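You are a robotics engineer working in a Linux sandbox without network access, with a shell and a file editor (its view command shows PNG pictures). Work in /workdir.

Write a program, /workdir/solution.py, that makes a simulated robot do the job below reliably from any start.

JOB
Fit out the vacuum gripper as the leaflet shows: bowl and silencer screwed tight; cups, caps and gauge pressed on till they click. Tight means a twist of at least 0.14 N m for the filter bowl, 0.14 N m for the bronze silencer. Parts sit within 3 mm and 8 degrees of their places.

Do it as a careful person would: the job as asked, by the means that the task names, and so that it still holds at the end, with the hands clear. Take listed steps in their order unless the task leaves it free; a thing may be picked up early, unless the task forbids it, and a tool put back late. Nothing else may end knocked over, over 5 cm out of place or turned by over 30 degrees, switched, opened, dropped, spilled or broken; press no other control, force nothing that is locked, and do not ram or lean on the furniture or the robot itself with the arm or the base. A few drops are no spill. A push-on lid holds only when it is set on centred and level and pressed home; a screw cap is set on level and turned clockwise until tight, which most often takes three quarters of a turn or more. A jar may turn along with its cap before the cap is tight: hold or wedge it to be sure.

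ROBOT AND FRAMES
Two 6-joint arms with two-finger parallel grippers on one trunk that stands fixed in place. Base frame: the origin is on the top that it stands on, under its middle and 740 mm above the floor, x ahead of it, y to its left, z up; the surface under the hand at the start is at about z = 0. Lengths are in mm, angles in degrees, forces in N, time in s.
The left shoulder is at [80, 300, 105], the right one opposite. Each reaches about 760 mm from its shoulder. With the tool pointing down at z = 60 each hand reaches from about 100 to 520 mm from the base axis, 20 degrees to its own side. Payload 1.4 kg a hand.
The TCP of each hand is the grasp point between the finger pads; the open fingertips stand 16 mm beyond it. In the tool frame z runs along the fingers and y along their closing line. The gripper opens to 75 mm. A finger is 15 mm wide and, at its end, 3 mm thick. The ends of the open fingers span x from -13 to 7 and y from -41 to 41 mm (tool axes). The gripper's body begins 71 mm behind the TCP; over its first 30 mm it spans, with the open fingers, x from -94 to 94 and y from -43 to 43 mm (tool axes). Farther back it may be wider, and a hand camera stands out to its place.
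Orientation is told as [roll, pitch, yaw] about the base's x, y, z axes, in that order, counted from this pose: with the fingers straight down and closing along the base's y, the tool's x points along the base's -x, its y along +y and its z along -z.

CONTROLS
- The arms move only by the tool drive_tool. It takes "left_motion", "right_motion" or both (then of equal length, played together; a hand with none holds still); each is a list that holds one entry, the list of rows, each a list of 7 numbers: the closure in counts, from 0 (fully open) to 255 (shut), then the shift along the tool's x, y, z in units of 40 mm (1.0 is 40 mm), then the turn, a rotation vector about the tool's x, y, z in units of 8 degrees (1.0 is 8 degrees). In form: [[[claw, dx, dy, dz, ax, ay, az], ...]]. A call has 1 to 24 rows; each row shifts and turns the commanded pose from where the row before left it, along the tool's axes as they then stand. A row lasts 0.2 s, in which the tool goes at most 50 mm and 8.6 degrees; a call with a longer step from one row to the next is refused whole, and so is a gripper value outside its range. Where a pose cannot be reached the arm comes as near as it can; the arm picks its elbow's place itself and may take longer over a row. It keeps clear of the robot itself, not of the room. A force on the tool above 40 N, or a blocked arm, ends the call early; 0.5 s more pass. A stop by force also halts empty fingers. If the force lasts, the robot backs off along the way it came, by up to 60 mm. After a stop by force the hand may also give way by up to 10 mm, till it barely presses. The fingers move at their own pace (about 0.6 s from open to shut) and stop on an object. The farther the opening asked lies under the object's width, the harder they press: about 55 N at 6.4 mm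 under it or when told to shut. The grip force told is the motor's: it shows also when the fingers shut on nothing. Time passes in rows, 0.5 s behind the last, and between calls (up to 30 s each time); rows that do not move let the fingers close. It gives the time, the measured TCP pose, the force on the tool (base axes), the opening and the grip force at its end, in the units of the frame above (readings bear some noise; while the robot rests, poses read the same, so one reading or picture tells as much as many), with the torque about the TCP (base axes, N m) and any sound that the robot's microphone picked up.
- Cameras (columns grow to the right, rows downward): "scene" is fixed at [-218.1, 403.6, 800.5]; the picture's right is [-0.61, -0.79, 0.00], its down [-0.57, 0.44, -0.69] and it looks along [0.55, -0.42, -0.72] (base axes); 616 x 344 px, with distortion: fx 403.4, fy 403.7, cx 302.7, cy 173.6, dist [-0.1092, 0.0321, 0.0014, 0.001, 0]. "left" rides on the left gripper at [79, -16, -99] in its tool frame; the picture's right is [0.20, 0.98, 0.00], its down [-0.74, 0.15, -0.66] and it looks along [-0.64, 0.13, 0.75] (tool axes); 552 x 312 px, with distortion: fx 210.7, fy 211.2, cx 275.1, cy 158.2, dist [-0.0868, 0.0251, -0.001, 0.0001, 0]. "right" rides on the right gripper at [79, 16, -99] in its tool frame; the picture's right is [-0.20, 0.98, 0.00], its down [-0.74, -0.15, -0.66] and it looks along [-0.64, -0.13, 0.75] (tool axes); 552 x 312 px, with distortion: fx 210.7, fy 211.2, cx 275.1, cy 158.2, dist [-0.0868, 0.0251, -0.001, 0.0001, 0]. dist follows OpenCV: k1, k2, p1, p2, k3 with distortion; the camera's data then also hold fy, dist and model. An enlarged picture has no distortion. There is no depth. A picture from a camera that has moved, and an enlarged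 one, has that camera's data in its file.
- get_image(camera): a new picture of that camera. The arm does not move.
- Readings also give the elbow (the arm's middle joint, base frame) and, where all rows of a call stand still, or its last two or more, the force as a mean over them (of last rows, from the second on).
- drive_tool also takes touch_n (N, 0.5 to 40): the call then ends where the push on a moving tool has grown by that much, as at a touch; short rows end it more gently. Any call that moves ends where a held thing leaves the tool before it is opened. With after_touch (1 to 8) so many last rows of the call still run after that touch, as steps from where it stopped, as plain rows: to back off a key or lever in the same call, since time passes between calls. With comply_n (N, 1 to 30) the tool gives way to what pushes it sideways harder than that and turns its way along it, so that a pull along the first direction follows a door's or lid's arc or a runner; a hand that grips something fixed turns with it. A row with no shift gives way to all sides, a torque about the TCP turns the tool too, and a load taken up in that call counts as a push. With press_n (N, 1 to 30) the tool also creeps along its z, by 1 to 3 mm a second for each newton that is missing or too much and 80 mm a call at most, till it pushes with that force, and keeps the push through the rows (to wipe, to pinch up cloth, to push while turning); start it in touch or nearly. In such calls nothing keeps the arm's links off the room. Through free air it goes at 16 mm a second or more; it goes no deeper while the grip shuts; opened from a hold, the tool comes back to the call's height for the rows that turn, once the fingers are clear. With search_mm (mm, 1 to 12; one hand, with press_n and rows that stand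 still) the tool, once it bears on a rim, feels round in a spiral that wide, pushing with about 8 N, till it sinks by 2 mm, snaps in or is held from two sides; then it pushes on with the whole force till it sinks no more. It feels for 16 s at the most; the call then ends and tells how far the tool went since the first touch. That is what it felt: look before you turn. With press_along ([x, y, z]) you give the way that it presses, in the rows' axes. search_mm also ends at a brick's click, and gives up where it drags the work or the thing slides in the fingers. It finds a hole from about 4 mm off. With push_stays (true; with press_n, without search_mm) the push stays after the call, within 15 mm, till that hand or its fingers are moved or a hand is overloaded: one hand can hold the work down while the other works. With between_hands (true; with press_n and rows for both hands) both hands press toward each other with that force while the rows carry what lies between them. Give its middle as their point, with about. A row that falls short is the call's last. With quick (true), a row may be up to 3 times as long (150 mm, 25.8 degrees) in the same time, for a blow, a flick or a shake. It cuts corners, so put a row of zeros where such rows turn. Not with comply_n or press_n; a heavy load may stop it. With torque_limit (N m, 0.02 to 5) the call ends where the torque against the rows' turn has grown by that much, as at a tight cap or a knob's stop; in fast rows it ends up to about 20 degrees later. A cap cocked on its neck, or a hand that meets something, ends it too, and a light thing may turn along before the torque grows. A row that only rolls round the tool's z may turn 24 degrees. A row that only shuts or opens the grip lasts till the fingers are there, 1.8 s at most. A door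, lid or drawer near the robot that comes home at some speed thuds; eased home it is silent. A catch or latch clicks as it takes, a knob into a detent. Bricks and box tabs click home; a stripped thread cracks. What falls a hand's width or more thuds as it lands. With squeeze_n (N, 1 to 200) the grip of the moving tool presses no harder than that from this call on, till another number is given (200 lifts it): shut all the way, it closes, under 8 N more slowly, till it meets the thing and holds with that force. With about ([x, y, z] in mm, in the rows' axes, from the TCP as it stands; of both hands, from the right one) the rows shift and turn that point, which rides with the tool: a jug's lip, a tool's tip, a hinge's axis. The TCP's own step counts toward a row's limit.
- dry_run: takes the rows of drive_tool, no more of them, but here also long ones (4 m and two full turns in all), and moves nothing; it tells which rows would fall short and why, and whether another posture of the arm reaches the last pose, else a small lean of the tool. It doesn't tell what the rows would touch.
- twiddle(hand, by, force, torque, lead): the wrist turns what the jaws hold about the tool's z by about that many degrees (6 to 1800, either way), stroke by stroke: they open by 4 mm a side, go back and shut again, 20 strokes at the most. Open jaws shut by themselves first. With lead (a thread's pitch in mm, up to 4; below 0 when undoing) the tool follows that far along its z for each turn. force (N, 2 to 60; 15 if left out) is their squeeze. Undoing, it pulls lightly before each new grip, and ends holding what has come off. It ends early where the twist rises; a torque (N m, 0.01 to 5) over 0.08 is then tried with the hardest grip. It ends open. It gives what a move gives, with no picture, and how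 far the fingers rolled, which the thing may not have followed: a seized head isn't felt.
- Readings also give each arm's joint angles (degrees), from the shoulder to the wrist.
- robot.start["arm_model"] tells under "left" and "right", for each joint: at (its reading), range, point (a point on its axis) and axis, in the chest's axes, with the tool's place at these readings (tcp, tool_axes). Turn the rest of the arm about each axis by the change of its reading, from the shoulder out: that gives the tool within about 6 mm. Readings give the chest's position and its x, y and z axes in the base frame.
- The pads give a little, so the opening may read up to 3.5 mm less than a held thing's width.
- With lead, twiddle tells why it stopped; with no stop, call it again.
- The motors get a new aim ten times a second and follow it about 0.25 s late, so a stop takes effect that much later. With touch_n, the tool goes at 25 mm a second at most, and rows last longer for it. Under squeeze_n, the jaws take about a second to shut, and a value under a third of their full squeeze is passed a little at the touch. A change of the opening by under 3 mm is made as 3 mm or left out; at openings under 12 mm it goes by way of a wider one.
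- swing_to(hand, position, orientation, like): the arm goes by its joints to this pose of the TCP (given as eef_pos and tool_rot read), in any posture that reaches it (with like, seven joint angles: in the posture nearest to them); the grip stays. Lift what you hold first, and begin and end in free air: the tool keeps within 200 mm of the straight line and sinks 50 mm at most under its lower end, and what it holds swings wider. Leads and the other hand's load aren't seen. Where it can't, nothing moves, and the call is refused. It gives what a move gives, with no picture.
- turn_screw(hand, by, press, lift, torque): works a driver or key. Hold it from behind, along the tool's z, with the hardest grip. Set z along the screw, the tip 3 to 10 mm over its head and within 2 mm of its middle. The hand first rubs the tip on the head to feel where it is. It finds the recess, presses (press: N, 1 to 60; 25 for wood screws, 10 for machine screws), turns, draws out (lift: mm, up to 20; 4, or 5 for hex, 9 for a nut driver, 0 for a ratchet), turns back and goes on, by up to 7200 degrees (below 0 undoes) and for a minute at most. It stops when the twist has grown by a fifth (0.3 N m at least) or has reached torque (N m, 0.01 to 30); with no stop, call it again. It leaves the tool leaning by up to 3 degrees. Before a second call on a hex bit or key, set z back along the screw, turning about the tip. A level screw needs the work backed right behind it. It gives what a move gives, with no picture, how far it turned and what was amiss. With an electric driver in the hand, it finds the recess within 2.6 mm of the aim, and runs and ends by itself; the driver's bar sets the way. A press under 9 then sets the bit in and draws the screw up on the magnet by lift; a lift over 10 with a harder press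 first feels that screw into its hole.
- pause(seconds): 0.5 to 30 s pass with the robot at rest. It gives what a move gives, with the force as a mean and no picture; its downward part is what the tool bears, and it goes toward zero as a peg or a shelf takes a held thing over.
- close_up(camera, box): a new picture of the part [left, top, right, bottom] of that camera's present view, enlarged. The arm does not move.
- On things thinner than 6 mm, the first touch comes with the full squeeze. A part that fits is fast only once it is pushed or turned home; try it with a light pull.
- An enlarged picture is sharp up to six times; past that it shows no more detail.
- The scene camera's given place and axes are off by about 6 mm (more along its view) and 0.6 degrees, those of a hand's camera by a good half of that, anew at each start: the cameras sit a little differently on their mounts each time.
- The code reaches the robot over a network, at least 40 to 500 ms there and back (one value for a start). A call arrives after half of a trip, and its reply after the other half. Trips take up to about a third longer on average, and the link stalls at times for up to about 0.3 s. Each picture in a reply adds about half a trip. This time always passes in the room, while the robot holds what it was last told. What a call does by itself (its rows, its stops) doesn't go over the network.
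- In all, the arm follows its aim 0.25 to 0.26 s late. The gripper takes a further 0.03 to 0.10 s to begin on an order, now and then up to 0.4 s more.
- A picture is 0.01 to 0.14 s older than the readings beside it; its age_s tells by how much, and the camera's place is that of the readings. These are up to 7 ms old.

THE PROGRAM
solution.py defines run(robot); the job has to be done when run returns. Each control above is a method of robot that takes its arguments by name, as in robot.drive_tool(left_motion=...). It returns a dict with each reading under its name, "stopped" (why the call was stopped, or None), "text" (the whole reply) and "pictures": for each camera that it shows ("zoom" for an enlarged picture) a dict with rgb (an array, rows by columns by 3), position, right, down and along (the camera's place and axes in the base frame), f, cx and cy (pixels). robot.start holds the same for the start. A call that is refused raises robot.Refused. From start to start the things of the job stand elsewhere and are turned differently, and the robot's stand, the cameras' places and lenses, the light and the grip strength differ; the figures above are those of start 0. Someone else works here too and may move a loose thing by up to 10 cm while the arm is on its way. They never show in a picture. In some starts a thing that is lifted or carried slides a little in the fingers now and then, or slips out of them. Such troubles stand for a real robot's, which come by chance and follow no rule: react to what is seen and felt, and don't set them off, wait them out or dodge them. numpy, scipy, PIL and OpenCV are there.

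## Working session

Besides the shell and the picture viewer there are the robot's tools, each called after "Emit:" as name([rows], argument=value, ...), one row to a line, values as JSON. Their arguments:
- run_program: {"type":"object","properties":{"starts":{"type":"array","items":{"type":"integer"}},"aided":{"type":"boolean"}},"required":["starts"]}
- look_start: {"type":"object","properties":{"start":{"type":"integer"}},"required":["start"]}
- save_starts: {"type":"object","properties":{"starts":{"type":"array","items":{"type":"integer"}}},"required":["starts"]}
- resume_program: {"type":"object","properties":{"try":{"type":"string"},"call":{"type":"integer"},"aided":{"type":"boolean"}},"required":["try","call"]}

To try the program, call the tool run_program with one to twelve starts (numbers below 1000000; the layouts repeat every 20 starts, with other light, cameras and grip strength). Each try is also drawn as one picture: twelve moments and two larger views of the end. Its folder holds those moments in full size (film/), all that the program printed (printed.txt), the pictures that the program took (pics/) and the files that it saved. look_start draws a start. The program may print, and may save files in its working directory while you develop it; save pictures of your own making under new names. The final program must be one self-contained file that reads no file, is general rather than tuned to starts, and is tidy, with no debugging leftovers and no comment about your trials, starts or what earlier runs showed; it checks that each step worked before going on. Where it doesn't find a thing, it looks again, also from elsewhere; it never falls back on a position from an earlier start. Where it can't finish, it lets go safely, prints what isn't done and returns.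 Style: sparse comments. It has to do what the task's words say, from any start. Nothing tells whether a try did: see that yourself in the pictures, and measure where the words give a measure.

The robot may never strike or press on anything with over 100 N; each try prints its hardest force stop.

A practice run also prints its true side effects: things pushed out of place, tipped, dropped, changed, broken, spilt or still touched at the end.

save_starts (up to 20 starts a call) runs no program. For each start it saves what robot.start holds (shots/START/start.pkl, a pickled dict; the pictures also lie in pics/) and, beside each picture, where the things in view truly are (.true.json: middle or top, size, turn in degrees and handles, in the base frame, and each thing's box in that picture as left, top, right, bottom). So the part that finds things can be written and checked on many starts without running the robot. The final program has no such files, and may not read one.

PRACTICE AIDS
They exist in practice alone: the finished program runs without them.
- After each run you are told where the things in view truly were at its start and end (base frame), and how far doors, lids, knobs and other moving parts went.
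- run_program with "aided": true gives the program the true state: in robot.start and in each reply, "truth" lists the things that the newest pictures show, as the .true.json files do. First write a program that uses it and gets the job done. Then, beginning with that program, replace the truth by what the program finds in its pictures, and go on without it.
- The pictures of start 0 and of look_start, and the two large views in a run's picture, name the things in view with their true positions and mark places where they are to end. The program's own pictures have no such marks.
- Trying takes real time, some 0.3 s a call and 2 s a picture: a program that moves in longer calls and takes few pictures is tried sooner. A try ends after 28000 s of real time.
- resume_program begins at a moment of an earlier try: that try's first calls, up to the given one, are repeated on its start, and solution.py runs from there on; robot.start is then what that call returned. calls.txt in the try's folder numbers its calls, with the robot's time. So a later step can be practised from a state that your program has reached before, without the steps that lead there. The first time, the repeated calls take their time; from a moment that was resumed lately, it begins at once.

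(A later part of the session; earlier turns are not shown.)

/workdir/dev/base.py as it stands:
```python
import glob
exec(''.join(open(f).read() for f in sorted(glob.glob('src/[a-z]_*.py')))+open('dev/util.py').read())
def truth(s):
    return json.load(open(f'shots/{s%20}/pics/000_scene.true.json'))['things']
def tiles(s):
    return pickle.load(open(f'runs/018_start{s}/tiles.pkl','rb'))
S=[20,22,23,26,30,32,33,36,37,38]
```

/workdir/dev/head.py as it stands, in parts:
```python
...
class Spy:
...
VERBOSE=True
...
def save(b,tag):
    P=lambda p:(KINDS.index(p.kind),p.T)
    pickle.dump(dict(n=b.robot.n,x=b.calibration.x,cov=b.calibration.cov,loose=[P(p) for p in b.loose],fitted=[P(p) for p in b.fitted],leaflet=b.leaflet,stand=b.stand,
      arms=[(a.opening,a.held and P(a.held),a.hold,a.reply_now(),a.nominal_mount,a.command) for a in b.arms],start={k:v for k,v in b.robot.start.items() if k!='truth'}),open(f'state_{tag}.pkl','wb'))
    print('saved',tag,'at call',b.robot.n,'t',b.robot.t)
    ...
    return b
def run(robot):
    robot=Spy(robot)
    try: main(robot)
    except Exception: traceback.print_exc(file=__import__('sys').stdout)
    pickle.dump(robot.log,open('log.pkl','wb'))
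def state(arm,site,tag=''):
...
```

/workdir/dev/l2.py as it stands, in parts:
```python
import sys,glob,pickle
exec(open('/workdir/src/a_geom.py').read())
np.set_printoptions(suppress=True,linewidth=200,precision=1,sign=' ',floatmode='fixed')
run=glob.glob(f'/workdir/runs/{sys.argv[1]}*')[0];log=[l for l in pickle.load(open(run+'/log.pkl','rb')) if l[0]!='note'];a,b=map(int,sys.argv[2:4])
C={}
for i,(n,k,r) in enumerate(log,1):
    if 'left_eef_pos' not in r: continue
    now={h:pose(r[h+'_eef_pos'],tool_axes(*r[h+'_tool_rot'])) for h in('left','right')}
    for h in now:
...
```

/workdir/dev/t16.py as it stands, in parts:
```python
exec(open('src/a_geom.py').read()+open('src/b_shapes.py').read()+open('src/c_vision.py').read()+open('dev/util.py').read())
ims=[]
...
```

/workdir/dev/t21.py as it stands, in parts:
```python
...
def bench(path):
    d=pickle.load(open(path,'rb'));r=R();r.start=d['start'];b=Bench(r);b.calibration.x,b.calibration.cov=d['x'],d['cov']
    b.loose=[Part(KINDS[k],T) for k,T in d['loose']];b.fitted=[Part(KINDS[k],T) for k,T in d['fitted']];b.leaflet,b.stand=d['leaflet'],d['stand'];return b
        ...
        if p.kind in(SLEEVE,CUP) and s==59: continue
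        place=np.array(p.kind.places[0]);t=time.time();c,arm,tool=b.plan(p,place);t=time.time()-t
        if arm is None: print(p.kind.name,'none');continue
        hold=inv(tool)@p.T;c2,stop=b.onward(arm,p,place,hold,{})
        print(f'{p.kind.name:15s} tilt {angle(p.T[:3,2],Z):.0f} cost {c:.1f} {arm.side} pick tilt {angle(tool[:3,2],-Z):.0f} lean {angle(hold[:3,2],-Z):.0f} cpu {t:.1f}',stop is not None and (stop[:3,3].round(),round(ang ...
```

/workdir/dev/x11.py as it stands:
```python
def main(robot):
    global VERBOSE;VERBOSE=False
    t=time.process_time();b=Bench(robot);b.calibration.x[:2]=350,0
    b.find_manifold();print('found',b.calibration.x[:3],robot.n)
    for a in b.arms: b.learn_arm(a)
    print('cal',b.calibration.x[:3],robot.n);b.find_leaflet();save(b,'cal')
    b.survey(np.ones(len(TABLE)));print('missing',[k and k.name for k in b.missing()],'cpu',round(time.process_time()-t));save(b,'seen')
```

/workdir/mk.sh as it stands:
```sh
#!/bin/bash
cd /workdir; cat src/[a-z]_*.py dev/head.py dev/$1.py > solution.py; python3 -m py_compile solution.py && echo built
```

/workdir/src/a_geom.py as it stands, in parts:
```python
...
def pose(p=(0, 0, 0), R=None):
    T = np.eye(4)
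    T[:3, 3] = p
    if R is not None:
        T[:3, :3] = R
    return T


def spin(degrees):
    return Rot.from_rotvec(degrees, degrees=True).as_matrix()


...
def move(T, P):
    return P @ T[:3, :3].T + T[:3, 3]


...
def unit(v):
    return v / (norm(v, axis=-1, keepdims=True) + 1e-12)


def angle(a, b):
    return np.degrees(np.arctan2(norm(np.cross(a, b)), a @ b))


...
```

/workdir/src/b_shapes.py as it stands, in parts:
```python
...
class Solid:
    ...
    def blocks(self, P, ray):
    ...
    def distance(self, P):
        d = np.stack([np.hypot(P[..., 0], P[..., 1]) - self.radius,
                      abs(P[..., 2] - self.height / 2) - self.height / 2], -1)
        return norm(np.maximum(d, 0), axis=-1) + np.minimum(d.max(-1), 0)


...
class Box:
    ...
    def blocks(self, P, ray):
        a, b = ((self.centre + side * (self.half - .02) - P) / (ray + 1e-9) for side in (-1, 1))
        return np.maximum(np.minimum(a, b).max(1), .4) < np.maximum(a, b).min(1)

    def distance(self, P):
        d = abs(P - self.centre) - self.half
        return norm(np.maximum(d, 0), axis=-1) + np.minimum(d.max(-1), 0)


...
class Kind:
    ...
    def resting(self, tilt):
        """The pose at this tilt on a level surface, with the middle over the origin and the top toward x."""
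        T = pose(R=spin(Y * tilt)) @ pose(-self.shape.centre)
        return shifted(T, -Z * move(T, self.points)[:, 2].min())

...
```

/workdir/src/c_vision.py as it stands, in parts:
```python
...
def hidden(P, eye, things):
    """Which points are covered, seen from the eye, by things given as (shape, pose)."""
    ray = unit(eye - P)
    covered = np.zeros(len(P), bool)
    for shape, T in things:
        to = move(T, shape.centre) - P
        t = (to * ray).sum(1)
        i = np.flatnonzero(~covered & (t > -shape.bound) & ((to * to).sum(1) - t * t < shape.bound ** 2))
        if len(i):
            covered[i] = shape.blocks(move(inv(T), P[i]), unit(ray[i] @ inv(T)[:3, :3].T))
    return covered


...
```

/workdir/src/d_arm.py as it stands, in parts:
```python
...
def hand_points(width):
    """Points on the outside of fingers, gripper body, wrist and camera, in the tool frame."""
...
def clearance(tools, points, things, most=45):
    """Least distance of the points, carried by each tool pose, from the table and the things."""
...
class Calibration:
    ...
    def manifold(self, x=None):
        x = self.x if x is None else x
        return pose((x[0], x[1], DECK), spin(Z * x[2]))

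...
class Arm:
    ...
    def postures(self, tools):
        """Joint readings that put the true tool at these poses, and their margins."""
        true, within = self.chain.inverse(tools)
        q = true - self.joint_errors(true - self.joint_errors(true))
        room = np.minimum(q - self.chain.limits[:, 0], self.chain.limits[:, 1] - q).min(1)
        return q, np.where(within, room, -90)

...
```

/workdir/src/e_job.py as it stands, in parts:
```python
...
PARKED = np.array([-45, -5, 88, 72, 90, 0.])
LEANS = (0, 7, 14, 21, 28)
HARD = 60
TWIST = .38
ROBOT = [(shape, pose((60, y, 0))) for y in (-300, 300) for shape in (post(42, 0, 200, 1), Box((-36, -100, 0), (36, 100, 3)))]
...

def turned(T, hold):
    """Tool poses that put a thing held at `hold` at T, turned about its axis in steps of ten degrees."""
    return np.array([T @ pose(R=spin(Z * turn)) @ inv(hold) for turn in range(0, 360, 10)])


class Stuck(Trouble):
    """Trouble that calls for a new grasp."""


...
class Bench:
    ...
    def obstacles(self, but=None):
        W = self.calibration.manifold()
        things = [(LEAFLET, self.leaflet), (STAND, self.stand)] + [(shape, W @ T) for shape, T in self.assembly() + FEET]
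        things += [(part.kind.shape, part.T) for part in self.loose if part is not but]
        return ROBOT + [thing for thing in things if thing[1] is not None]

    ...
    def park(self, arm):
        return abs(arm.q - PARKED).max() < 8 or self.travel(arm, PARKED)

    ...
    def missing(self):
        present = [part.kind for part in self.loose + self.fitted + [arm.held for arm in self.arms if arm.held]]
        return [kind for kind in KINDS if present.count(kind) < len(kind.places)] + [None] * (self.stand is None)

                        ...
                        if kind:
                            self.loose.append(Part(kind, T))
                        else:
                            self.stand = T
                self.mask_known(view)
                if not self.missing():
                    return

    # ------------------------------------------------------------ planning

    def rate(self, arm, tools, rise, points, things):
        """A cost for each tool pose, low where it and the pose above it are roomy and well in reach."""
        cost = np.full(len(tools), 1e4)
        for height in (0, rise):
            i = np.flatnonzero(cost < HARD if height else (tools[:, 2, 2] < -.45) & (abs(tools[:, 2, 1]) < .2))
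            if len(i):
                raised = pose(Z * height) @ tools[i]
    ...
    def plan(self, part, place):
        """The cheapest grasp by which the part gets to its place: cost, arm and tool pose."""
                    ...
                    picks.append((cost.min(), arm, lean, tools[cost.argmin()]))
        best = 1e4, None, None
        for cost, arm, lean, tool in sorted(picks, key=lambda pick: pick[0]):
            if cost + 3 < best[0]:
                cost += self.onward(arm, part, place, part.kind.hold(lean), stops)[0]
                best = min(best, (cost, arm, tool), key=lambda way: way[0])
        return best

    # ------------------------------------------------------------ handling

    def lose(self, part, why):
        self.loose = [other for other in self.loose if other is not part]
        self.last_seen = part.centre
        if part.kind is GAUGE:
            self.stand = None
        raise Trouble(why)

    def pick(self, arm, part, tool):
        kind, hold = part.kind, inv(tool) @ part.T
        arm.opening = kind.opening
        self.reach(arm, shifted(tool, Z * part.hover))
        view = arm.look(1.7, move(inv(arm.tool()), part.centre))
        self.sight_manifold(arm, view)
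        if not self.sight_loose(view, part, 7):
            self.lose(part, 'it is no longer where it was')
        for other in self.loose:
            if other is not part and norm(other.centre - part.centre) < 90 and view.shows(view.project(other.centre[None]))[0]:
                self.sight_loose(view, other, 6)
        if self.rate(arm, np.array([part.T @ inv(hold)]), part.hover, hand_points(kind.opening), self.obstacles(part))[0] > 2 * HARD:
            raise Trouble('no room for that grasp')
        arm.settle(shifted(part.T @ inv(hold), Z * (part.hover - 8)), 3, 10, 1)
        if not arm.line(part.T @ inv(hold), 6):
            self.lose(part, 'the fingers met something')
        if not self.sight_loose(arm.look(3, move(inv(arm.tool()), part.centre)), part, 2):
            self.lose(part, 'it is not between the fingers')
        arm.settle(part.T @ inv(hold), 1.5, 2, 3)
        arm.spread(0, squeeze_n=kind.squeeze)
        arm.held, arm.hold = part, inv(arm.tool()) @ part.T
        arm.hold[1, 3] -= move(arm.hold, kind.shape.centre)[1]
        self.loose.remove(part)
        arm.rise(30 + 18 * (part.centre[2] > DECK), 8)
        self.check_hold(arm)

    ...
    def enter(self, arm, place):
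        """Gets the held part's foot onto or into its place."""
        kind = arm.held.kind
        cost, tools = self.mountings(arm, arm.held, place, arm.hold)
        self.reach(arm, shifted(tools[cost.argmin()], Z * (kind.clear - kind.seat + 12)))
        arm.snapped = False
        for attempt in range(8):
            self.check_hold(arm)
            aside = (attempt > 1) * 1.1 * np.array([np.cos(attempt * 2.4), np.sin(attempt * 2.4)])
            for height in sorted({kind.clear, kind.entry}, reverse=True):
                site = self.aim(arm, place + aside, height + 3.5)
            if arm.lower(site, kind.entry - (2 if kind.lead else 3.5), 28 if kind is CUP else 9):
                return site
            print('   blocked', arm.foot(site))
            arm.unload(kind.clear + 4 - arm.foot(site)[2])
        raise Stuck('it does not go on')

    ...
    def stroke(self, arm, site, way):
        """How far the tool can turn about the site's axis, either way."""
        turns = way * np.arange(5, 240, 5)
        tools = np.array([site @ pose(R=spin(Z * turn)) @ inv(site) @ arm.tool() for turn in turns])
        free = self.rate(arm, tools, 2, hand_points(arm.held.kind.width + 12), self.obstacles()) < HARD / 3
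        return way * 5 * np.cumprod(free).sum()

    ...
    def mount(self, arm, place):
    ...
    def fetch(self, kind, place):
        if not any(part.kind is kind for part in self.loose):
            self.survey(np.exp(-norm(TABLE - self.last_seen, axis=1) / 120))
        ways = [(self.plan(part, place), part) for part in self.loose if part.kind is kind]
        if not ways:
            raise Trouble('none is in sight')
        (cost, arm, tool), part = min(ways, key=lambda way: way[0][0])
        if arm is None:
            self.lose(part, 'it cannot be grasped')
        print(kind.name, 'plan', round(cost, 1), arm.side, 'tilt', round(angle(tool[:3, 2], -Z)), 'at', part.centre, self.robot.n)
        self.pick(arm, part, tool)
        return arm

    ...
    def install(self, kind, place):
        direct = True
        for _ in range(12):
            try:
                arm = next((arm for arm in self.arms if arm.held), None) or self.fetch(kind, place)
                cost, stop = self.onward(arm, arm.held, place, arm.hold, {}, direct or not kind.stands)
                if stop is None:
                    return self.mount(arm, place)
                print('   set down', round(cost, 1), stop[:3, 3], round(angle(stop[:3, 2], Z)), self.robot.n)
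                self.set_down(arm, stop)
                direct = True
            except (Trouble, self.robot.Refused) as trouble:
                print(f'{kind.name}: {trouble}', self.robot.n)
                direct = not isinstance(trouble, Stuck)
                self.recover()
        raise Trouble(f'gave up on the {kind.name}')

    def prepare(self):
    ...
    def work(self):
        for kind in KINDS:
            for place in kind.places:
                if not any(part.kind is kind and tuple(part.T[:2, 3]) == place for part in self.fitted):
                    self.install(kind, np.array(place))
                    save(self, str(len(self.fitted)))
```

```bash
cd /workdir && python3 - <<'E'
s=open('src/e_job.py').read()
a=s.index('    # ------------------------------------------------------------ planning');b=s.index('    # ------------------------------------------------------------ handling')
s=s[:a]+s[b:]
a=s.index('def turned(');b=s.index('class Stuck')
s=s[:a]+s[b:]
s=s.replace('''LEANS = (0, 7, 14, 21, 28)
HARD = 60
''','')
s=s.replace("self.rate(arm, np.array([part.T @ inv(hold)])","rate(arm, np.array([part.T @ inv(hold)])").replace("self.rate(arm, tools, 2,","rate(arm, tools, 2,")
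s=s.replace('''    def pick(self, arm, part, tool):
        kind, hold = part.kind, inv(tool) @ part.T
''','''    def pick(self, arm, part, tool, hold):
        kind, part.T = part.kind, tool @ hold
''')
s=s.replace("cost, tools = self.mountings(arm, arm.held, place, arm.hold)","cost, tools = Planner(self, arm.held, place).mountings(arm, arm.hold)")
s=s.replace("ways = [(self.plan(part, place), part) for","ways = [(Planner(self, part, place).pick(), part) for")
s=s.replace("(cost, arm, tool), part = min","(cost, arm, tool, hold), part = min").replace("self.pick(arm, part, tool)","self.pick(arm, part, tool, hold)")
s=s.replace("self.onward(arm, arm.held, place, arm.hold, {}, direct or not kind.stands)","Planner(self, arm.held, place).onward(arm, arm.hold, direct or not kind.stands)")
open('src/f_job.py','w').write(s)
import os;os.remove('src/e_job.py')
open('src/e_plan.py','w').write('''# ---------------------------------------------------------------- planning

LEANS = (0, 7, 14, 21, 28)
TURNS = np.array([pose(R=spin(Z * turn)) for turn in range(0, 360, 10)])
HARD = 60


def rate(arm, tools, rise, points, things):
    """A cost for each tool pose, low where it and the pose above it are roomy and well in reach."""
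    cost = np.full(len(tools), 1e4)
    i = np.flatnonzero((tools[:, 2, 2] < -.45) & (abs(tools[:, 2, 1]) < .2))
    both = np.stack([tools[i], pose(Z * rise) @ tools[i]], 1)
    q, margin = arm.postures(both.reshape(-1, 4, 4))
    margin = margin.reshape(-1, 2).min(1)
    room = np.zeros(len(i))
    room[margin > 1] = clearance(both[margin > 1].reshape(-1, 4, 4), points, things, 30).reshape(-1, 2).min(1)
    cost[i] = 40 / np.maximum(room - 1.5, .01) + 30 / np.maximum(margin - 1, .01) + abs(q[::2, 5]) / 100
    return cost


class Planner:
    """Finds the cheapest way for a part to its place: straight there, or by way of the table."""

    def __init__(self, bench, part, place):
        self.arms, self.part, self.kind, self.things = bench.arms, part, part.kind, bench.obstacles(part)
        self.goal = bench.calibration.manifold() @ pose((*place, part.kind.seat))
        self.open, self.ajar = hand_points(part.kind.opening), hand_points(part.kind.width + 11)
        self.known_stops = {}

    def mountings(self, arm, hold):
        """Tool poses all round the place, and their costs."""
        kind, tools, lean = self.kind, self.goal @ TURNS @ inv(hold), angle(hold[:3, 2], -Z)
        cost = rate(arm, tools, kind.clear - kind.seat + 10, self.ajar, self.things)
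        if kind.lead:
            strokes = np.cumprod([np.roll(cost < HARD, k) for k in range(24)], 0).sum(0)
            return cost + 60 / np.maximum(strokes - 2, .1) + (lean / 4.5) ** 2, tools
        return cost + (lean / 9) ** 2, tools

    def spots(self, arms, count):
        """Free places on the table within reach of these arms, the best first."""
        grid = np.array([(x, y, 0.) for x in range(120, 480, 20) for y in range(-520, 521, 20)])
        room = np.min([shape.distance(move(inv(T), grid + Z * 15)) for shape, T in self.things], 0)
        reach = np.max([abs(norm(grid - arm.chain.base, axis=1) - 320) for arm in arms], 0)
        merit = np.minimum(room, 90) - np.maximum(reach - 60, 0) / 2 - norm(grid - self.part.centre, axis=1) / 40
        merit[room < self.kind.shape.bound + 12] = -np.inf
        for _ in range(count):
            best = grid[merit.argmax()]
            merit[norm(grid - best, axis=1) < 45] = -np.inf
            yield best

    def stops(self, arm):
        """Poses in which this arm may leave the part on the table, with the cost of going on from there."""
        kind, upright = self.kind, self.part.standing
        rest, last, hold = min(((self.mountings(other, kind.hold(lean))[0].min(), other, kind.hold(lean))
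                                for other in self.arms for lean in LEANS), key=lambda way: way[0])
        poses, costs = [], []
        for spot in [*self.spots((arm, last), 5), *self.spots((arm,), 0 if arm is last or upright else 3)]:
            around = pose(spot) @ TURNS
            again = rate(last, around @ inv(hold), kind.grip + 18, self.open, self.things).min()
            for tilt in kind.stands:
                poses.append(around @ kind.resting(tilt))
                costs.append(np.full(len(around), rest + 10 + (again if upright else min(again, 25)) + abs(tilt) / 2))
            if not upright:
                holds = [kind.hold(lean) @ flip for lean in (-48, 58) for flip in TURNS[::18]]
                tools = np.vstack([around @ kind.resting(90) @ inv(other) for other in holds])
                again = np.min([rate(other, tools, kind.width + 14, self.open, self.things).reshape(4, -1) for other in self.arms], (0, 1))
                for tilt in (90, 108):
                    poses += [around @ kind.resting(tilt) @ flip for flip in TURNS[::18]]
                    costs += [rest + 45 + np.minimum(again, 40) + (tilt - 90) / 3] * 2
        return np.reshape(poses, (-1, 4, 4)), np.ravel(costs)

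    def onward(self, arm, hold, direct=True, limit=1e4):
        """The cheapest next move with the part in this hold: its cost and a pose on the table, or None to mount it."""
        best = self.mountings(arm, hold)[0].min() if direct else 1e4, None
        if min(best[0], limit) > 22:
            if arm not in self.known_stops:
                self.known_stops[arm] = self.stops(arm)
            poses, costs = self.known_stops[arm]
            i = np.flatnonzero(costs + 3 < min(best[0], limit))
            if len(i):
                costs = costs[i] + rate(arm, poses[i] @ inv(hold), 25, self.ajar, self.things)
                best = min(best, (costs.min(), poses[i[costs.argmin()]]), key=lambda way: way[0])
        return best

    def pick(self):
        """The cheapest grasp by which the part gets to its place: cost, arm, tool pose and hold."""
        part, picks = self.part, []
        for arm in self.arms:
            for lean in LEANS if part.standing else range(-180, 180, 6):
                hold = self.kind.hold(lean)
                tools = part.T @ TURNS @ inv(hold)
                if tools[:, 2, 2].min() < -.45:
                    cost = rate(arm, tools, part.hover, self.open, self.things) + 40 * abs(tools[:, 2, 1])
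                    cost += (np.degrees(np.arccos(-tools[:, 2, 2].clip(-1, 1))) / 18) ** 2
                    for i in np.argsort(cost)[:6 * (cost.min() < HARD)]:
                        eye = (tools[i] @ arm.mount())[:3, 3]
                        cost[i] -= 6 * (~hidden(move(part.T, self.kind.points[::3]), eye, self.things)).mean()
                    picks.append((cost.min() + 6, arm, tools[cost.argmin()], hold))
        best = 1e4, None, None, None
        for cost, arm, tool, hold in sorted(picks, key=lambda pick: pick[0]):
            if cost < min(HARD, best[0] - 3):
                cost += self.onward(arm, hold, limit=best[0] - cost)[0]
                best = min(best, (cost, arm, tool, hold), key=lambda way: way[0])
        return best


''')
s=open('src/c_vision.py').read()
s=s.replace('''            covered[i] = shape.blocks(move(inv(T), P[i]), unit(ray[i] @ inv(T)[:3, :3].T))''','''            back = inv(T)
            covered[i] = shape.blocks(move(back, P[i]), unit(ray[i] @ back[:3, :3].T))''')
open('src/c_vision.py','w').write(s)
s=open('dev/t21.py').read()
s=s.replace("c,arm,tool=b.plan(p,place)","c,arm,tool,hold=Planner(b,p,place).pick()").replace("hold=inv(tool)@p.T;c2,stop=b.onward(arm,p,place,hold,{})","c2,stop=Planner(b,p,place).onward(arm,hold)")
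open('dev/t21.py','w').write(s)
E
python3 dev/t21.py
```

```text
cap             tilt 0 cost 19.3 right pick tilt 21 lean 21 cpu 0.4 False
cap             tilt 180 cost 89.2 right pick tilt 42 lean 138 cpu 1.2 (array([148.,  57.,  12.]), 108)
filter element  tilt 0 cost 28.0 right pick tilt 0 lean 0 cpu 0.3 (array([140., -20.,   0.]), 0)
filter bowl     tilt 0 cost 19.0 left pick tilt 0 lean 0 cpu 0.5 False
cartridge       tilt 0 cost 25.8 right pick tilt 14 lean 14 cpu 0.1 False
silencer        tilt 90 cost 86.7 right pick tilt 0 lean 90 cpu 0.7 (array([192., -81.,  16.]), 90)
gauge           tilt 0 cost 14.8 right pick tilt 7 lean 7 cpu 0.1 False
sleeve          tilt 0 cost 17.4 left pick tilt 21 lean 21 cpu 0.1 False
sleeve          tilt 0 cost 12.8 left pick tilt 7 lean 7 cpu 0.1 False
sleeve          tilt 0 cost 12.8 left pick tilt 7 lean 7 cpu 0.1 False
sleeve          tilt 0 cost 13.3 left pick tilt 14 lean 14 cpu 0.1 False
cup             tilt 0 cost 22.6 left pick tilt 14 lean 14 cpu 0.1 False
cup             tilt 0 cost 11.0 left pick tilt 14 lean 14 cpu 0.2 False
cup             tilt 0 cost 10.6 left pick tilt 14 lean 14 cpu 0.1 False
cup             tilt 0 cost 19.1 left pick tilt 0 lean 0 cpu 0.3 False
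cap             tilt 180 cost 87.2 right pick tilt 24 lean 156 cpu 2.1 (array([133., -44.,  12.]), 108)
cap             tilt 180 cost 89.5 left pick tilt 24 lean 156 cpu 2.0 (array([199., -92.,  12.]), 108)
filter element  tilt 0 cost 17.3 right pick tilt 21 lean 21 cpu 0.4 False
filter bowl     tilt 0 cost 32.0 right pick tilt 14 lean 14 cpu 0.4 (array([180.,  20.,   0.]), 0)
cartridge       tilt 0 cost 20.2 right pick tilt 7 lean 7 cpu 0.2 False
silencer        tilt 90 cost 72.1 right pick tilt 26 lean 66 cpu 1.2 (array([ 357., -402.,    3.]), 10)
```

```bash
cd /workdir && python3 - <<'E'
s=open('dev/head.py').read()
s=s.replace('''def run(robot):
    robot=Spy(robot)
    try: main(robot)
    except Exception: traceback.print_exc(file=__import__('sys').stdout)
''','''import sys
def run(robot):
    robot=Spy(robot);out=sys.stdout;sys.stdout=open('log.txt','w',buffering=1);t0=time.process_time();end='done'
    try: main(robot)
    except Exception as e: traceback.print_exc(file=sys.stdout);end=repr(e)
    sys.stdout.close();sys.stdout=out
    print(end,'calls',robot.n,'t',robot.t,'cpu',round(time.process_time()-t0))
''')
open('dev/head.py','w').write(s)
open('dev/x12.py','w').write('''def main(robot):
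    global VERBOSE;VERBOSE=False
    b=Bench(robot);b.prepare();print('missing',[k and k.name for k in b.missing()]);save(b,'0');b.work()
    for a in b.arms: b.park(a)
''')
E
./mk.sh x12
```

```text
built
```

Emit:
run_program(starts=[41,43,59])

```text
start 41: the program ran to its end; ended at 1332 s after 943 calls; force stops 0; side effects: none; picture: runs/020_start41/film.png
truly, at the start (base frame, mm): spacer sleeve middle [233.0, 211.0, 13.0], turned 140.0 degrees; spacer sleeve middle [182.0, 367.0, 13.0], turned -157.0 degrees; spacer sleeve middle [437.0, 208.0, 13.0], turned 122.0 degrees; spacer sleeve middle [283.0, 347.0, 13.0], turned 105.0 degrees; filter element middle [460.0, -208.0, 13.0], turned -16.0 degrees; ejector cartridge middle [156.0, -20.0, 22.0], turned 21.0 degrees; suction cup middle [114.0, 137.0, 18.0], turned -69.0 degrees; suction cup middle [231.0, 125.0, 18.0], turned -64.0 degrees; suction cup middle [154.0, 48.0, 18.0], turned -55.0 degrees; suction cup middle [420.0, 398.0, 18.0], turned 128.0 degrees; blanking cap middle [216.0, -213.0, 9.0], turned 96.0 degrees; blanking cap middle [399.0, -114.0, 9.0], turned -21.0 degrees; filter bowl middle [348.0, -344.0, 22.0], turned -116.0 degrees; bronze silencer middle [235.0, -59.0, 16.0], turned 123.0 degrees; vacuum gauge middle [389.0, -232.0, 38.0], turned -81.0 degrees; parts stand middle [385.0, -207.0, 17.0], turned -81.0 degrees
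truly, at the end (base frame, mm): spacer sleeve middle [306.0, -5.0, 63.0], turned 151.0 degrees; spacer sleeve middle [364.0, -5.0, 63.0], turned 95.0 degrees; filter element middle [335.0, 167.0, 69.0], turned 43.0 degrees; suction cup middle [306.0, 105.0, 93.0], turned 42.0 degrees; suction cup middle [306.0, -5.0, 93.0], turned -73.0 degrees; suction cup middle [364.0, 105.0, 93.0], turned -23.0 degrees; suction cup middle [364.0, -5.0, 93.0], turned 69.0 degrees; blanking cap middle [306.0, 50.0, 59.0], turned 126.0 degrees; blanking cap middle [364.0, 50.0, 59.0], turned -101.0 degrees; filter bowl middle [335.0, 168.0, 68.0], turned 136.0 degrees; bronze silencer middle [363.0, -65.0, 69.0], turned -157.0 degrees; vacuum gauge middle [305.0, -65.0, 61.0], turned 180.0 degrees; parts stand middle [385.0, -207.0, 17.0], turned -81.0 degrees
done calls 943 t 1331.8 cpu 181

start 43: the program ran to its end; ended at 858 s after 522 calls; force stops 0; side effects: head silencer is still touched; picture: runs/020_start43/film.png
truly, at the start (base frame, mm): spacer sleeve middle [533.0, 53.0, 13.0], turned -88.0 degrees; spacer sleeve middle [284.0, 236.0, 13.0], turned 179.0 degrees; spacer sleeve middle [483.0, 287.0, 13.0], turned -85.0 degrees; filter element middle [219.0, -268.0, 13.0], turned -62.0 degrees; ejector cartridge middle [533.0, -308.0, 22.0], turned 87.0 degrees; suction cup middle [428.0, 291.0, 18.0], turned -59.0 degrees; suction cup middle [304.0, 33.0, 18.0], turned 110.0 degrees; suction cup middle [465.0, 4.0, 18.0], turned 60.0 degrees; suction cup middle [501.0, 170.0, 18.0], turned 128.0 degrees; blanking cap middle [526.0, -96.0, 9.0], turned 8.0 degrees; blanking cap middle [402.0, -341.0, 9.0], turned -92.0 degrees;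 filter bowl middle [298.0, -112.0, 22.0], turned -47.0 degrees; bronze silencer middle [380.0, -217.0, 16.0], turned 97.0 degrees; vacuum gauge middle [443.0, -261.0, 38.0], turned -102.0 degrees; parts stand middle [448.0, -237.0, 17.0], turned -102.0 degrees; gripper leaflet middle [672.0, 34.0, 133.0], turned -92.0 degrees
truly, at the end (base frame, mm): spacer sleeve middle [533.0, 53.0, 13.0], turned -88.0 degrees; spacer sleeve middle [284.0, 236.0, 13.0], turned 179.0 degrees; spacer sleeve middle [270.0, 382.0, 13.0], turned -146.0 degrees; spacer sleeve middle [483.0, 287.0, 13.0], turned -85.0 degrees; filter element middle [385.0, 168.0, 69.0], turned 72.0 degrees; ejector cartridge middle [413.0, -65.0, 50.0], turned 127.0 degrees; suction cup middle [428.0, 291.0, 18.0], turned -59.0 degrees; suction cup middle [304.0, 33.0, 18.0], turned 110.0 degrees; suction cup middle [465.0, 4.0, 18.0], turned 60.0 degrees; suction cup middle [501.0, 170.0, 18.0], turned 128.0 degrees; blanking cap middle [356.0, 50.0, 59.0], turned 50.0 degrees; blanking cap middle [414.0, 50.0, 59.0], turned -29.0 degrees; filter bowl middle [385.0, 168.0, 68.0], turned -147.0 degrees; bronze silencer middle [118.0, 68.0, 130.0], turned 75.0 degrees; vacuum gauge middle [443.0, -261.0, 38.0], turned -102.0 degrees; parts stand middle [448.0, -237.0, 17.0], turned -102.0 degrees
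Trouble('gave up on the silencer') calls 522 t 858.4 cpu 118

start 59: the program ran to its end; ended at 1426 s after 892 calls; force stops 0; side effects: none; picture: runs/020_start59/film.png
truly, at the start (base frame, mm): spacer sleeve middle [172.0, 169.0, 13.0], turned -175.0 degrees; spacer sleeve middle [245.0, 67.0, 13.0], turned 165.0 degrees; spacer sleeve middle [355.0, 220.0, 13.0], turned 164.0 degrees; spacer sleeve middle [487.0, 167.0, 13.0], turned -75.0 degrees; filter element middle [352.0, -234.0, 13.0], turned 63.0 degrees; ejector cartridge middle [201.0, -177.0, 22.0], turned -147.0 degrees; suction cup middle [449.0, 47.0, 18.0], turned -24.0 degrees; suction cup middle [119.0, 182.0, 18.0], turned -164.0 degrees; suction cup middle [177.0, 103.0, 18.0], turned -19.0 degrees; suction cup middle [462.0, 263.0, 18.0], turned -44.0 degrees; blanking cap middle [135.0, -45.0, 9.0], turned -118.0 degrees; blanking cap middle [257.0, 27.0, 9.0], turned 127.0 degrees; filter bowl middle [506.0, -392.0, 22.0], turned -98.0 degrees; bronze silencer middle [308.0, -351.0, 16.0], turned 55.0 degrees; vacuum gauge middle [446.0, -244.0, 38.0], turned -75.0 degrees; parts stand middle [439.0, -220.0, 17.0], turned -75.0 degrees
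truly, at the end (base frame, mm): spacer sleeve middle [364.0, -55.0, 63.0], turned 146.0 degrees; spacer sleeve middle [364.0, 55.0, 63.0], turned 145.0 degrees; spacer sleeve middle [306.0, 55.0, 63.0], turned -113.0 degrees; filter element middle [335.0, 118.0, 69.0], turned 113.0 degrees; suction cup middle [306.0, 55.0, 93.0], turned 25.0 degrees; suction cup middle [306.0, -55.0, 93.0], turned 89.0 degrees; suction cup middle [364.0, 55.0, 93.0], turned -8.0 degrees; suction cup middle [364.0, -55.0, 93.0], turned -84.0 degrees; blanking cap middle [364.0, 0.0, 59.0], turned -151.0 degrees; blanking cap middle [306.0, 0.0, 59.0], turned 127.0 degrees; filter bowl middle [335.0, 118.0, 68.0], turned 62.0 degrees; bronze silencer middle [363.0, -115.0, 69.0], turned 157.0 degrees; vacuum gauge middle [305.0, -115.0, 61.0], turned 174.0 degrees; parts stand middle [439.0, -220.0, 17.0], turned -75.0 degrees
done calls 892 t 1425.8 cpu 158
```

```bash
cd /workdir; cut -c1-230 runs/020_start41/log.txt | head -150
```

```text
manifold [334.   36.    4.5] 0.78125
leaflet [504.  -62.    0.    0.    0.    1.5] 0.75
      [37] manifold 0.00 0 [0. 0. 0. 0. 0. 0.]
      [49] manifold 0.40 17 [-2.2  2.2  2.6  0.3  0.2  0.1]
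missing []
saved 0 at call 88 t 126.2
cap plan 16.0 right tilt 14 at [ 223.  -210.8    9. ] 88
      [92] drive_tool: right hand out of reach, approached as far as the arm can: row 5 (row 5: the arm would meet the robot's body; short by 5.0 mm and 0.0 degrees)
cap: the fingers met something 92
cap plan 18.1 right tilt 14 at [ 405.1 -105.5    9. ] 96
   held 14.7 [-0.1 -0.  -0.3  0.1  0.2  0. ]
   held 14.7 [ 0.1  0.  -0.1  0.1 -0.   0. ]
      [122] drive_tool: heard: snap
    home foot [ 0.6 -0.6  3.2] lean [-0.5 -0.4] F [2.5 3.  9.1] tq [-7.  8. -2.] lag [ 0.4 -1.1 19.1] w 14.7 t 173.2
   result [ 0.2  1.  -1.5 -0.   0.6 -0. ]
saved 1 at call 127 t 177.0
cap plan 14.5 right tilt 7 at [ 223.9 -210.5    9. ] 133
   held 14.7 [0.1 0.1 0.1 0.  1.3 0. ]
   held 14.7 [ 0.1 -0.  -0.2  0.1  0.2  0. ]
      [156] drive_tool: heard: snap
    home foot [0.  0.6 3.3] lean [-0.4 -0.3] F [1.8 3.  9.1] tq [-7. 12. -2.] lag [-0.6 -0.1 18.2] w 14.7 t 213.3
   result [ 0.2  1.  -1.2  0.3  0.8  0. ]
saved 2 at call 161 t 217.5
filter element: it cannot be grasped 161
filter element plan 24.4 right tilt 28 at [ 466.9 -198.1   13. ] 196
      [202] manifold 0.00 0 [0. 0. 0. 0. 0. 0.]
   held 22.2 [-0.1  0.1  0.7 -0.4  0.6 -0.2]
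   held 22.2 [ 0.1  0.1 -0.   0.3 -0.   0.1]
    home foot [ 0.2 -0.4 10.9] lean [-0.2 -0.5] F [0.3 1.6 3.5] tq [-9.  2. -4.] lag [-3.7 -1.2  5. ] w 21.9 t 298.5
   result [ 0.3 -1.4  0.6 -0.2  0.4  0. ]
saved 3 at call 233 t 302.1
filter bowl plan 28.7 right tilt 7 at [ 357.5 -337.4   22.1] 233
      [236] manifold 0.00 0 [0. 0. 0. 0. 0. 0.]
   held 39.0 [ 0.  -0.2  0.1 -0.5  0.5 -0.1]
   set down 25.8 [120. -60.   0.] 0 242
   held 39.0 [-0.   0.   0.   0.1 -0.   0. ]
filter bowl plan 13.1 left tilt 0 at [120.6 -59.4  22.1] 252
      [258] manifold 0.00 0 [0. 0. 0. 0. 0. 0.]
   held 39.9 [-0.2 -0.3  0.2 -0.7 -0.7  0. ]
   held 39.9 [ 0.3  0.  -0.3 -0.  -0.1 -0. ]
    stroke -230 total 230 foot [0.8 1.  4.9] lean [-0.2 -0.5] F [-0.7 -0.5  6.5] tq [-20.   0.   5.] lag [-1.3  0.4 10.1] w 39.9 t 382.6
    stroke -235 total 465 foot [0.5 0.7 4. ] lean [ 0.2 -0.3] F [-0.5  0.1  1. ] tq [-15.   7.  10.] lag [-1.5 -0.6  0.8] w 39.9 t 406.6
    stroke -235 total 700 foot [1.1 0.6 4.2] lean [-0.  -0.6] F [ 0.4 -0.4  2.2] tq [-26.  -6.   5.] lag [-0.4 -1.3  2.4] w 39.9 t 428.8
    stroke -235 total 935 foot [-0.2  0.2  3.6] lean [ 0.6 -0.6] F [ 0.5 -1.6  3.5] tq [-9. 17.  2.] lag [-1.5 -1.6  3.3] w 39.0 t 452.3
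      [326] drive_tool: stopped in row 20 (left hand): the torque grew by the amount asked; the commanded pose is now the measured one
    stroke -235 total 1077 foot [-0.1 -2.3  2.6] lean [0.2 1.4] F [1.5 0.6 0.3] tq [  8.  27. -23.] lag [0. 0. 0.] w 39.0 t 472.0
      twist 0.27064707935257815
      twist 0.5614273527050909
    home foot [ 0.1 -1.9  2.8] lean [-0.   1.5] F [ 3.  -1.2  1.5] tq [ 3. 30. 56.] lag [ 0.4 -0.6  0.3] w 39.0 t 475.3
   result [-0.2  0.2  0.6 -0.1  0.3  0. ]
saved 4 at call 333 t 479.1
cartridge plan 20.7 right tilt 7 at [158.1 -18.   22.6] 333
   held 15.9 [-1.1  0.5  0.5  0.7  1.1  0.1]
   held 15.9 [ 0.3 -0.1 -0.1 -0.2 -0.2 -0. ]
    home foot [  0.3   0.3 -17. ] lean [-0.1 -0.2] F [3.2 2.9 7. ] tq [-3.  6. -1.] lag [-1.8 -0.6  5.8] w 15.9 t 518.9
   result [ 0.  -1.2 -1.7 -0.2  1.5  0. ]
saved 5 at call 368 t 522.5
silencer plan 54.5 left tilt 36 at [238.  -55.   15.7] 368
   held 31.2 [-0.3  0.2  0.2 -0.1  0.2  0.2]
   set down 37.7 [ 196.1 -100.     2.7] 10 380
   held 31.2 [ 0.1  0.1  0.1  0.2 -0.1 -0.3]
silencer plan 16.9 right tilt 7 at [ 200.9 -100.1   22.5] 390
   held 30.6 [ 0.2  0.4  0.2  0.3 -0.   0. ]
   held 30.6 [ 0.1 -0.  -0.3 -0.   0.1 -0. ]
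    stroke -150 total 150 foot [ 0.4 -0.8  5. ] lean [-0.4  1.1] F [-1.1 -0.6  2.9] tq [ 16. -34.   3.] lag [-2.9 -1.9  3.6] w 30.6 t 604.9
    stroke -230 total 380 foot [ 0.9 -0.3  3.8] lean [-0.3  0.3] F [1.2 1.2 1.7] tq [-9. -1.  7.] lag [ 0.5 -1.  -4.2] w 30.6 t 627.4
    stroke -230 total 610 foot [ 0.4 -0.8  2.7] lean [0.5 0.2] F [0.4 0.7 1.6] tq [  1. -29.   2.] lag [-0.1 -0.2 -3.6] w 30.9 t 649.2
    stroke -235 total 845 foot [-0.2 -0.4  1. ] lean [0.5 0. ] F [-4.2 -2.1 -0.3] tq [-15.  -3.   8.] lag [ 0.1 -0.4 -4.9] w 30.3 t 672.3
    stroke -230 total 1075 foot [-0.2  0.1  0.1] lean [0.4 0.3] F [2.5 1.7 1.4] tq [-3.  3. 19.] lag [ 0.1  0.6 -3.4] w 30.9 t 694.1
      [472] drive_tool: stopped in row 3 (right hand): the torque grew by the amount asked; the commanded pose is now the measured one
    stroke -230 total 1085 foot [ 1.2 -0.8  1.3] lean [-0.5 -0. ] F [1.2 1.3 1.2] tq [ 11. -13. -25.] lag [0. 0. 0.] w 30.9 t 710.7
      twist 0.28042529433961316
      twist 0.12428478108406792
      twist 0.29772175941573487
      twist 0.508952195759535
    home foot [-0.7  1.6  1.6] lean [-0.7 -0.2] F [-1.1 -1.9  0. ] tq [-6. 12. 53.] lag [-0.8  1.5 -0.2] w 30.6 t 717.2
   result [-0.7  0.1  0.2  0.   0.3 -0. ]
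saved 6 at call 481 t 721.9
gauge plan 18.0 right tilt 0 at [ 396.2 -223.7   35.6] 481
   held 38.7 [-0.   0.3  0.1  0.1  0.3 -0. ]
   held 38.7 [ 0.5 -0.  -0.4  0.1 -0.4  0. ]
      [509] drive_tool: heard: snap
    home foot [-0.1  0.9 -2.7] lean [-0.6 -0.9] F [ 1.6  0.3 18.2] tq [-25.   0.   1.] lag [ 0.4 -1.1 32.4] w 38.7 t 755.4
   result [-0.3  0.5 -0.6 -0.2 -0.   0. ]
saved 7 at call 514 t 759.6
sleeve plan 11.3 left tilt 7 at [277.7 355.   12.8] 514
      [519] manifold 0.00 0 [0. 0. 0. 0. 0. 0.]
   held 18.0 [-0.7  0.5  0.3  0.3  0.2  0. ]
   held 18.0 [ 0.   0.  -0.1  0.2  0.2  0. ]
    home foot [-0.1 -0.   3.6] lean [-0.   0.2] F [ 1.1 -0.7  0.5] tq [ 3.  5. -1.] lag [ 3.2 -0.6  0.3] w 18.0 t 798.4
   result [ 0.7 -0.3 -2.1 -0.   0.1  0. ]
saved 8 at call 549 t 802.0
sleeve plan 13.5 left tilt 14 at [434.7 218.1  12.8] 549
   held 17.7 [-0.4  0.3  0.9  0.   0.2  0. ]
   held 17.7 [-0.  -0.  -0.  -0.1  0.3 -0. ]
    home foot [-0.1 -0.8  4.1] lean [-0.2  0.2] F [ 4.5 -4.4  2.1] tq [ 4.  3. -2.] lag [ 5.9 -1.6 -3.3] w 17.7 t 836.8
   result [ 0.4 -1.9 -1.9 -0.   0.1 -0. ]
saved 9 at call 584 t 840.5
sleeve plan 11.5 left tilt 7 at [175.6 372.9  12.8] 584
      [588] drive_tool: left hand out of reach, approached as far as the arm can: row 6 (row 6: the arm would meet the robot's body; short by 4.0 mm and 0.0 degrees)
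sleeve: the fingers met something 588
sleeve: it cannot be grasped 592
      [612] manifold 0.26 12 [-0.3 -4.5 -5.1 -0.5 -0.   0.1]
sleeve plan 11.7 left tilt 7 at [230.6 219.5  12.8] 625
   held 18.0 [ 0.1  0.3  0.6  0.3 -0.2  0. ]
   held 18.0 [-0.   0.   0.  -0.1 -0.1 -0. ]
    home foot [ 0.4 -0.1  5. ] lean [ 0.1 -0.1] F [0.3 0.6 0.6] tq [2. 2. 1.] lag [-0.4 -2.4  2. ] w 18.0 t 935.0
   result [ 1.4 -0.1 -1.5 -0.1  0.1  0. ]
saved 10 at call 659 t 938.8
sleeve plan 80.0 left tilt 0 at [458.5 423.1   9.5] 659
      [662] manifold 0.00 0 [0. 0. 0. 0. 0. 0.]
      [662] loose 0.37 53 [ -0.8 -16.3  -9.6   6.2  -0.1  -0. ]
sleeve: it is no longer where it was 662
      [669] manifold 0.41 94 [ 7.3  1.7 -4.2  0.4 -0.6  0.4]
sleeve plan 12.6 left tilt 7 at [177.5 374.   12.8] 671
      [676] drive_tool: left hand out of reach, approached as far as the arm can: row 5 (row 5: the arm would meet the robot's body; short by 4.0 mm and 0.0 degrees)
sleeve: the fingers met something 676
sleeve plan 12.6 left tilt 7 at [177.2 372.6  12.8] 684
      [689] drive_tool: left hand out of reach, approached as far as the arm can: row 5 (row 5: the arm would meet the robot's body; short by 4.0 mm and 0.0 degrees)
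sleeve: the fingers met something 689
sleeve plan 12.6 left tilt 7 at [176.6 372.9  12.8] 697
      [702] drive_tool: left hand out of reach, approached as far as the arm can: row 5 (row 5: the arm would meet the robot's body; short by 4.0 mm and 0.0 degrees)
sleeve: the fingers met something 702
sleeve plan 12.6 left tilt 7 at [177.3 372.8  12.8] 710
      [715] drive_tool: left hand out of reach, approached as far as the arm can: row 5 (row 5: the arm would meet the robot's body; short by 5.0 mm and 0.0 degrees)
sleeve: the fingers met something 715
sleeve plan 12.6 left tilt 7 at [176.4 373.1  12.8] 723
      [728] drive_tool: left hand out of reach, approached as far as the arm can: row 5 (row 5: the arm would meet the robot's body; short by 5.0 mm and 0.0 degrees)
sleeve: the fingers met something 728
sleeve plan 12.6 left tilt 7 at [177.3 372.4  12.8] 736
      [741] drive_tool: left hand out of reach, approached as far as the arm can: row 5 (row 5: the arm would meet the robot's body; short by 5.0 mm and 0.0 degrees)
sleeve: the fingers met something 741
sleeve plan 12.6 left tilt 7 at [177.1 372.   12.8] 749
      [754] drive_tool: left hand out of reach, approached as far as the arm can: row 5 (row 5: the arm would meet the robot's body; short by 4.0 mm and 0.0 degrees)
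sleeve: the fingers met something 754
sleeve plan 12.6 left tilt 7 at [176.8 372.6  12.8] 762
      [767] drive_tool: left hand out of reach, approached as far as the arm can: row 5 (row 5: the arm would meet the robot's body; short by 5.0 mm and 0.0 degrees)
sleeve: the fingers met something 767
sleeve plan 12.6 left tilt 7 at [176.6 373.1  12.8] 775
   held 17.4 [-0.3  0.1  1.2 -0.9  0.7 -0.1]
   held 17.4 [-0.   0.  -0.  -0.   0.1 -0. ]
    home foot [-0.5 -0.3  5.1] lean [0.  0.1] F [ 1.6 -1.2  0.8] tq [-1.  5. -1.] lag [ 4.7  1.8 11.6] w 17.4 t 1154.3
   result [ 1.2 -1.  -1.  -0.4  0.1 -0. ]
saved 11 at call 810 t 1157.9
cup plan 8.8 left tilt 7 at [152.4  51.   18.1] 810
   held 25.8 [ 0.9 -1.5 -0.1 -2.7 -0.2 -0.3]
   held 25.8 [ 0.  -0.   0.1 -0.5 -0.2 -0.1]
      [835] drive_tool: heard: snap
    home foot [ 0.3 -0.5 27.8] lean [-0.9  0.6] F [ 1.9 -1.3 14.3] tq [ 5. 24.  4.] lag [ 3.7  3.7 36.2] w 32.1 t 1190.7
   result [ 0.3  0.5 -1.1  0.1  0.4  0. ]
```

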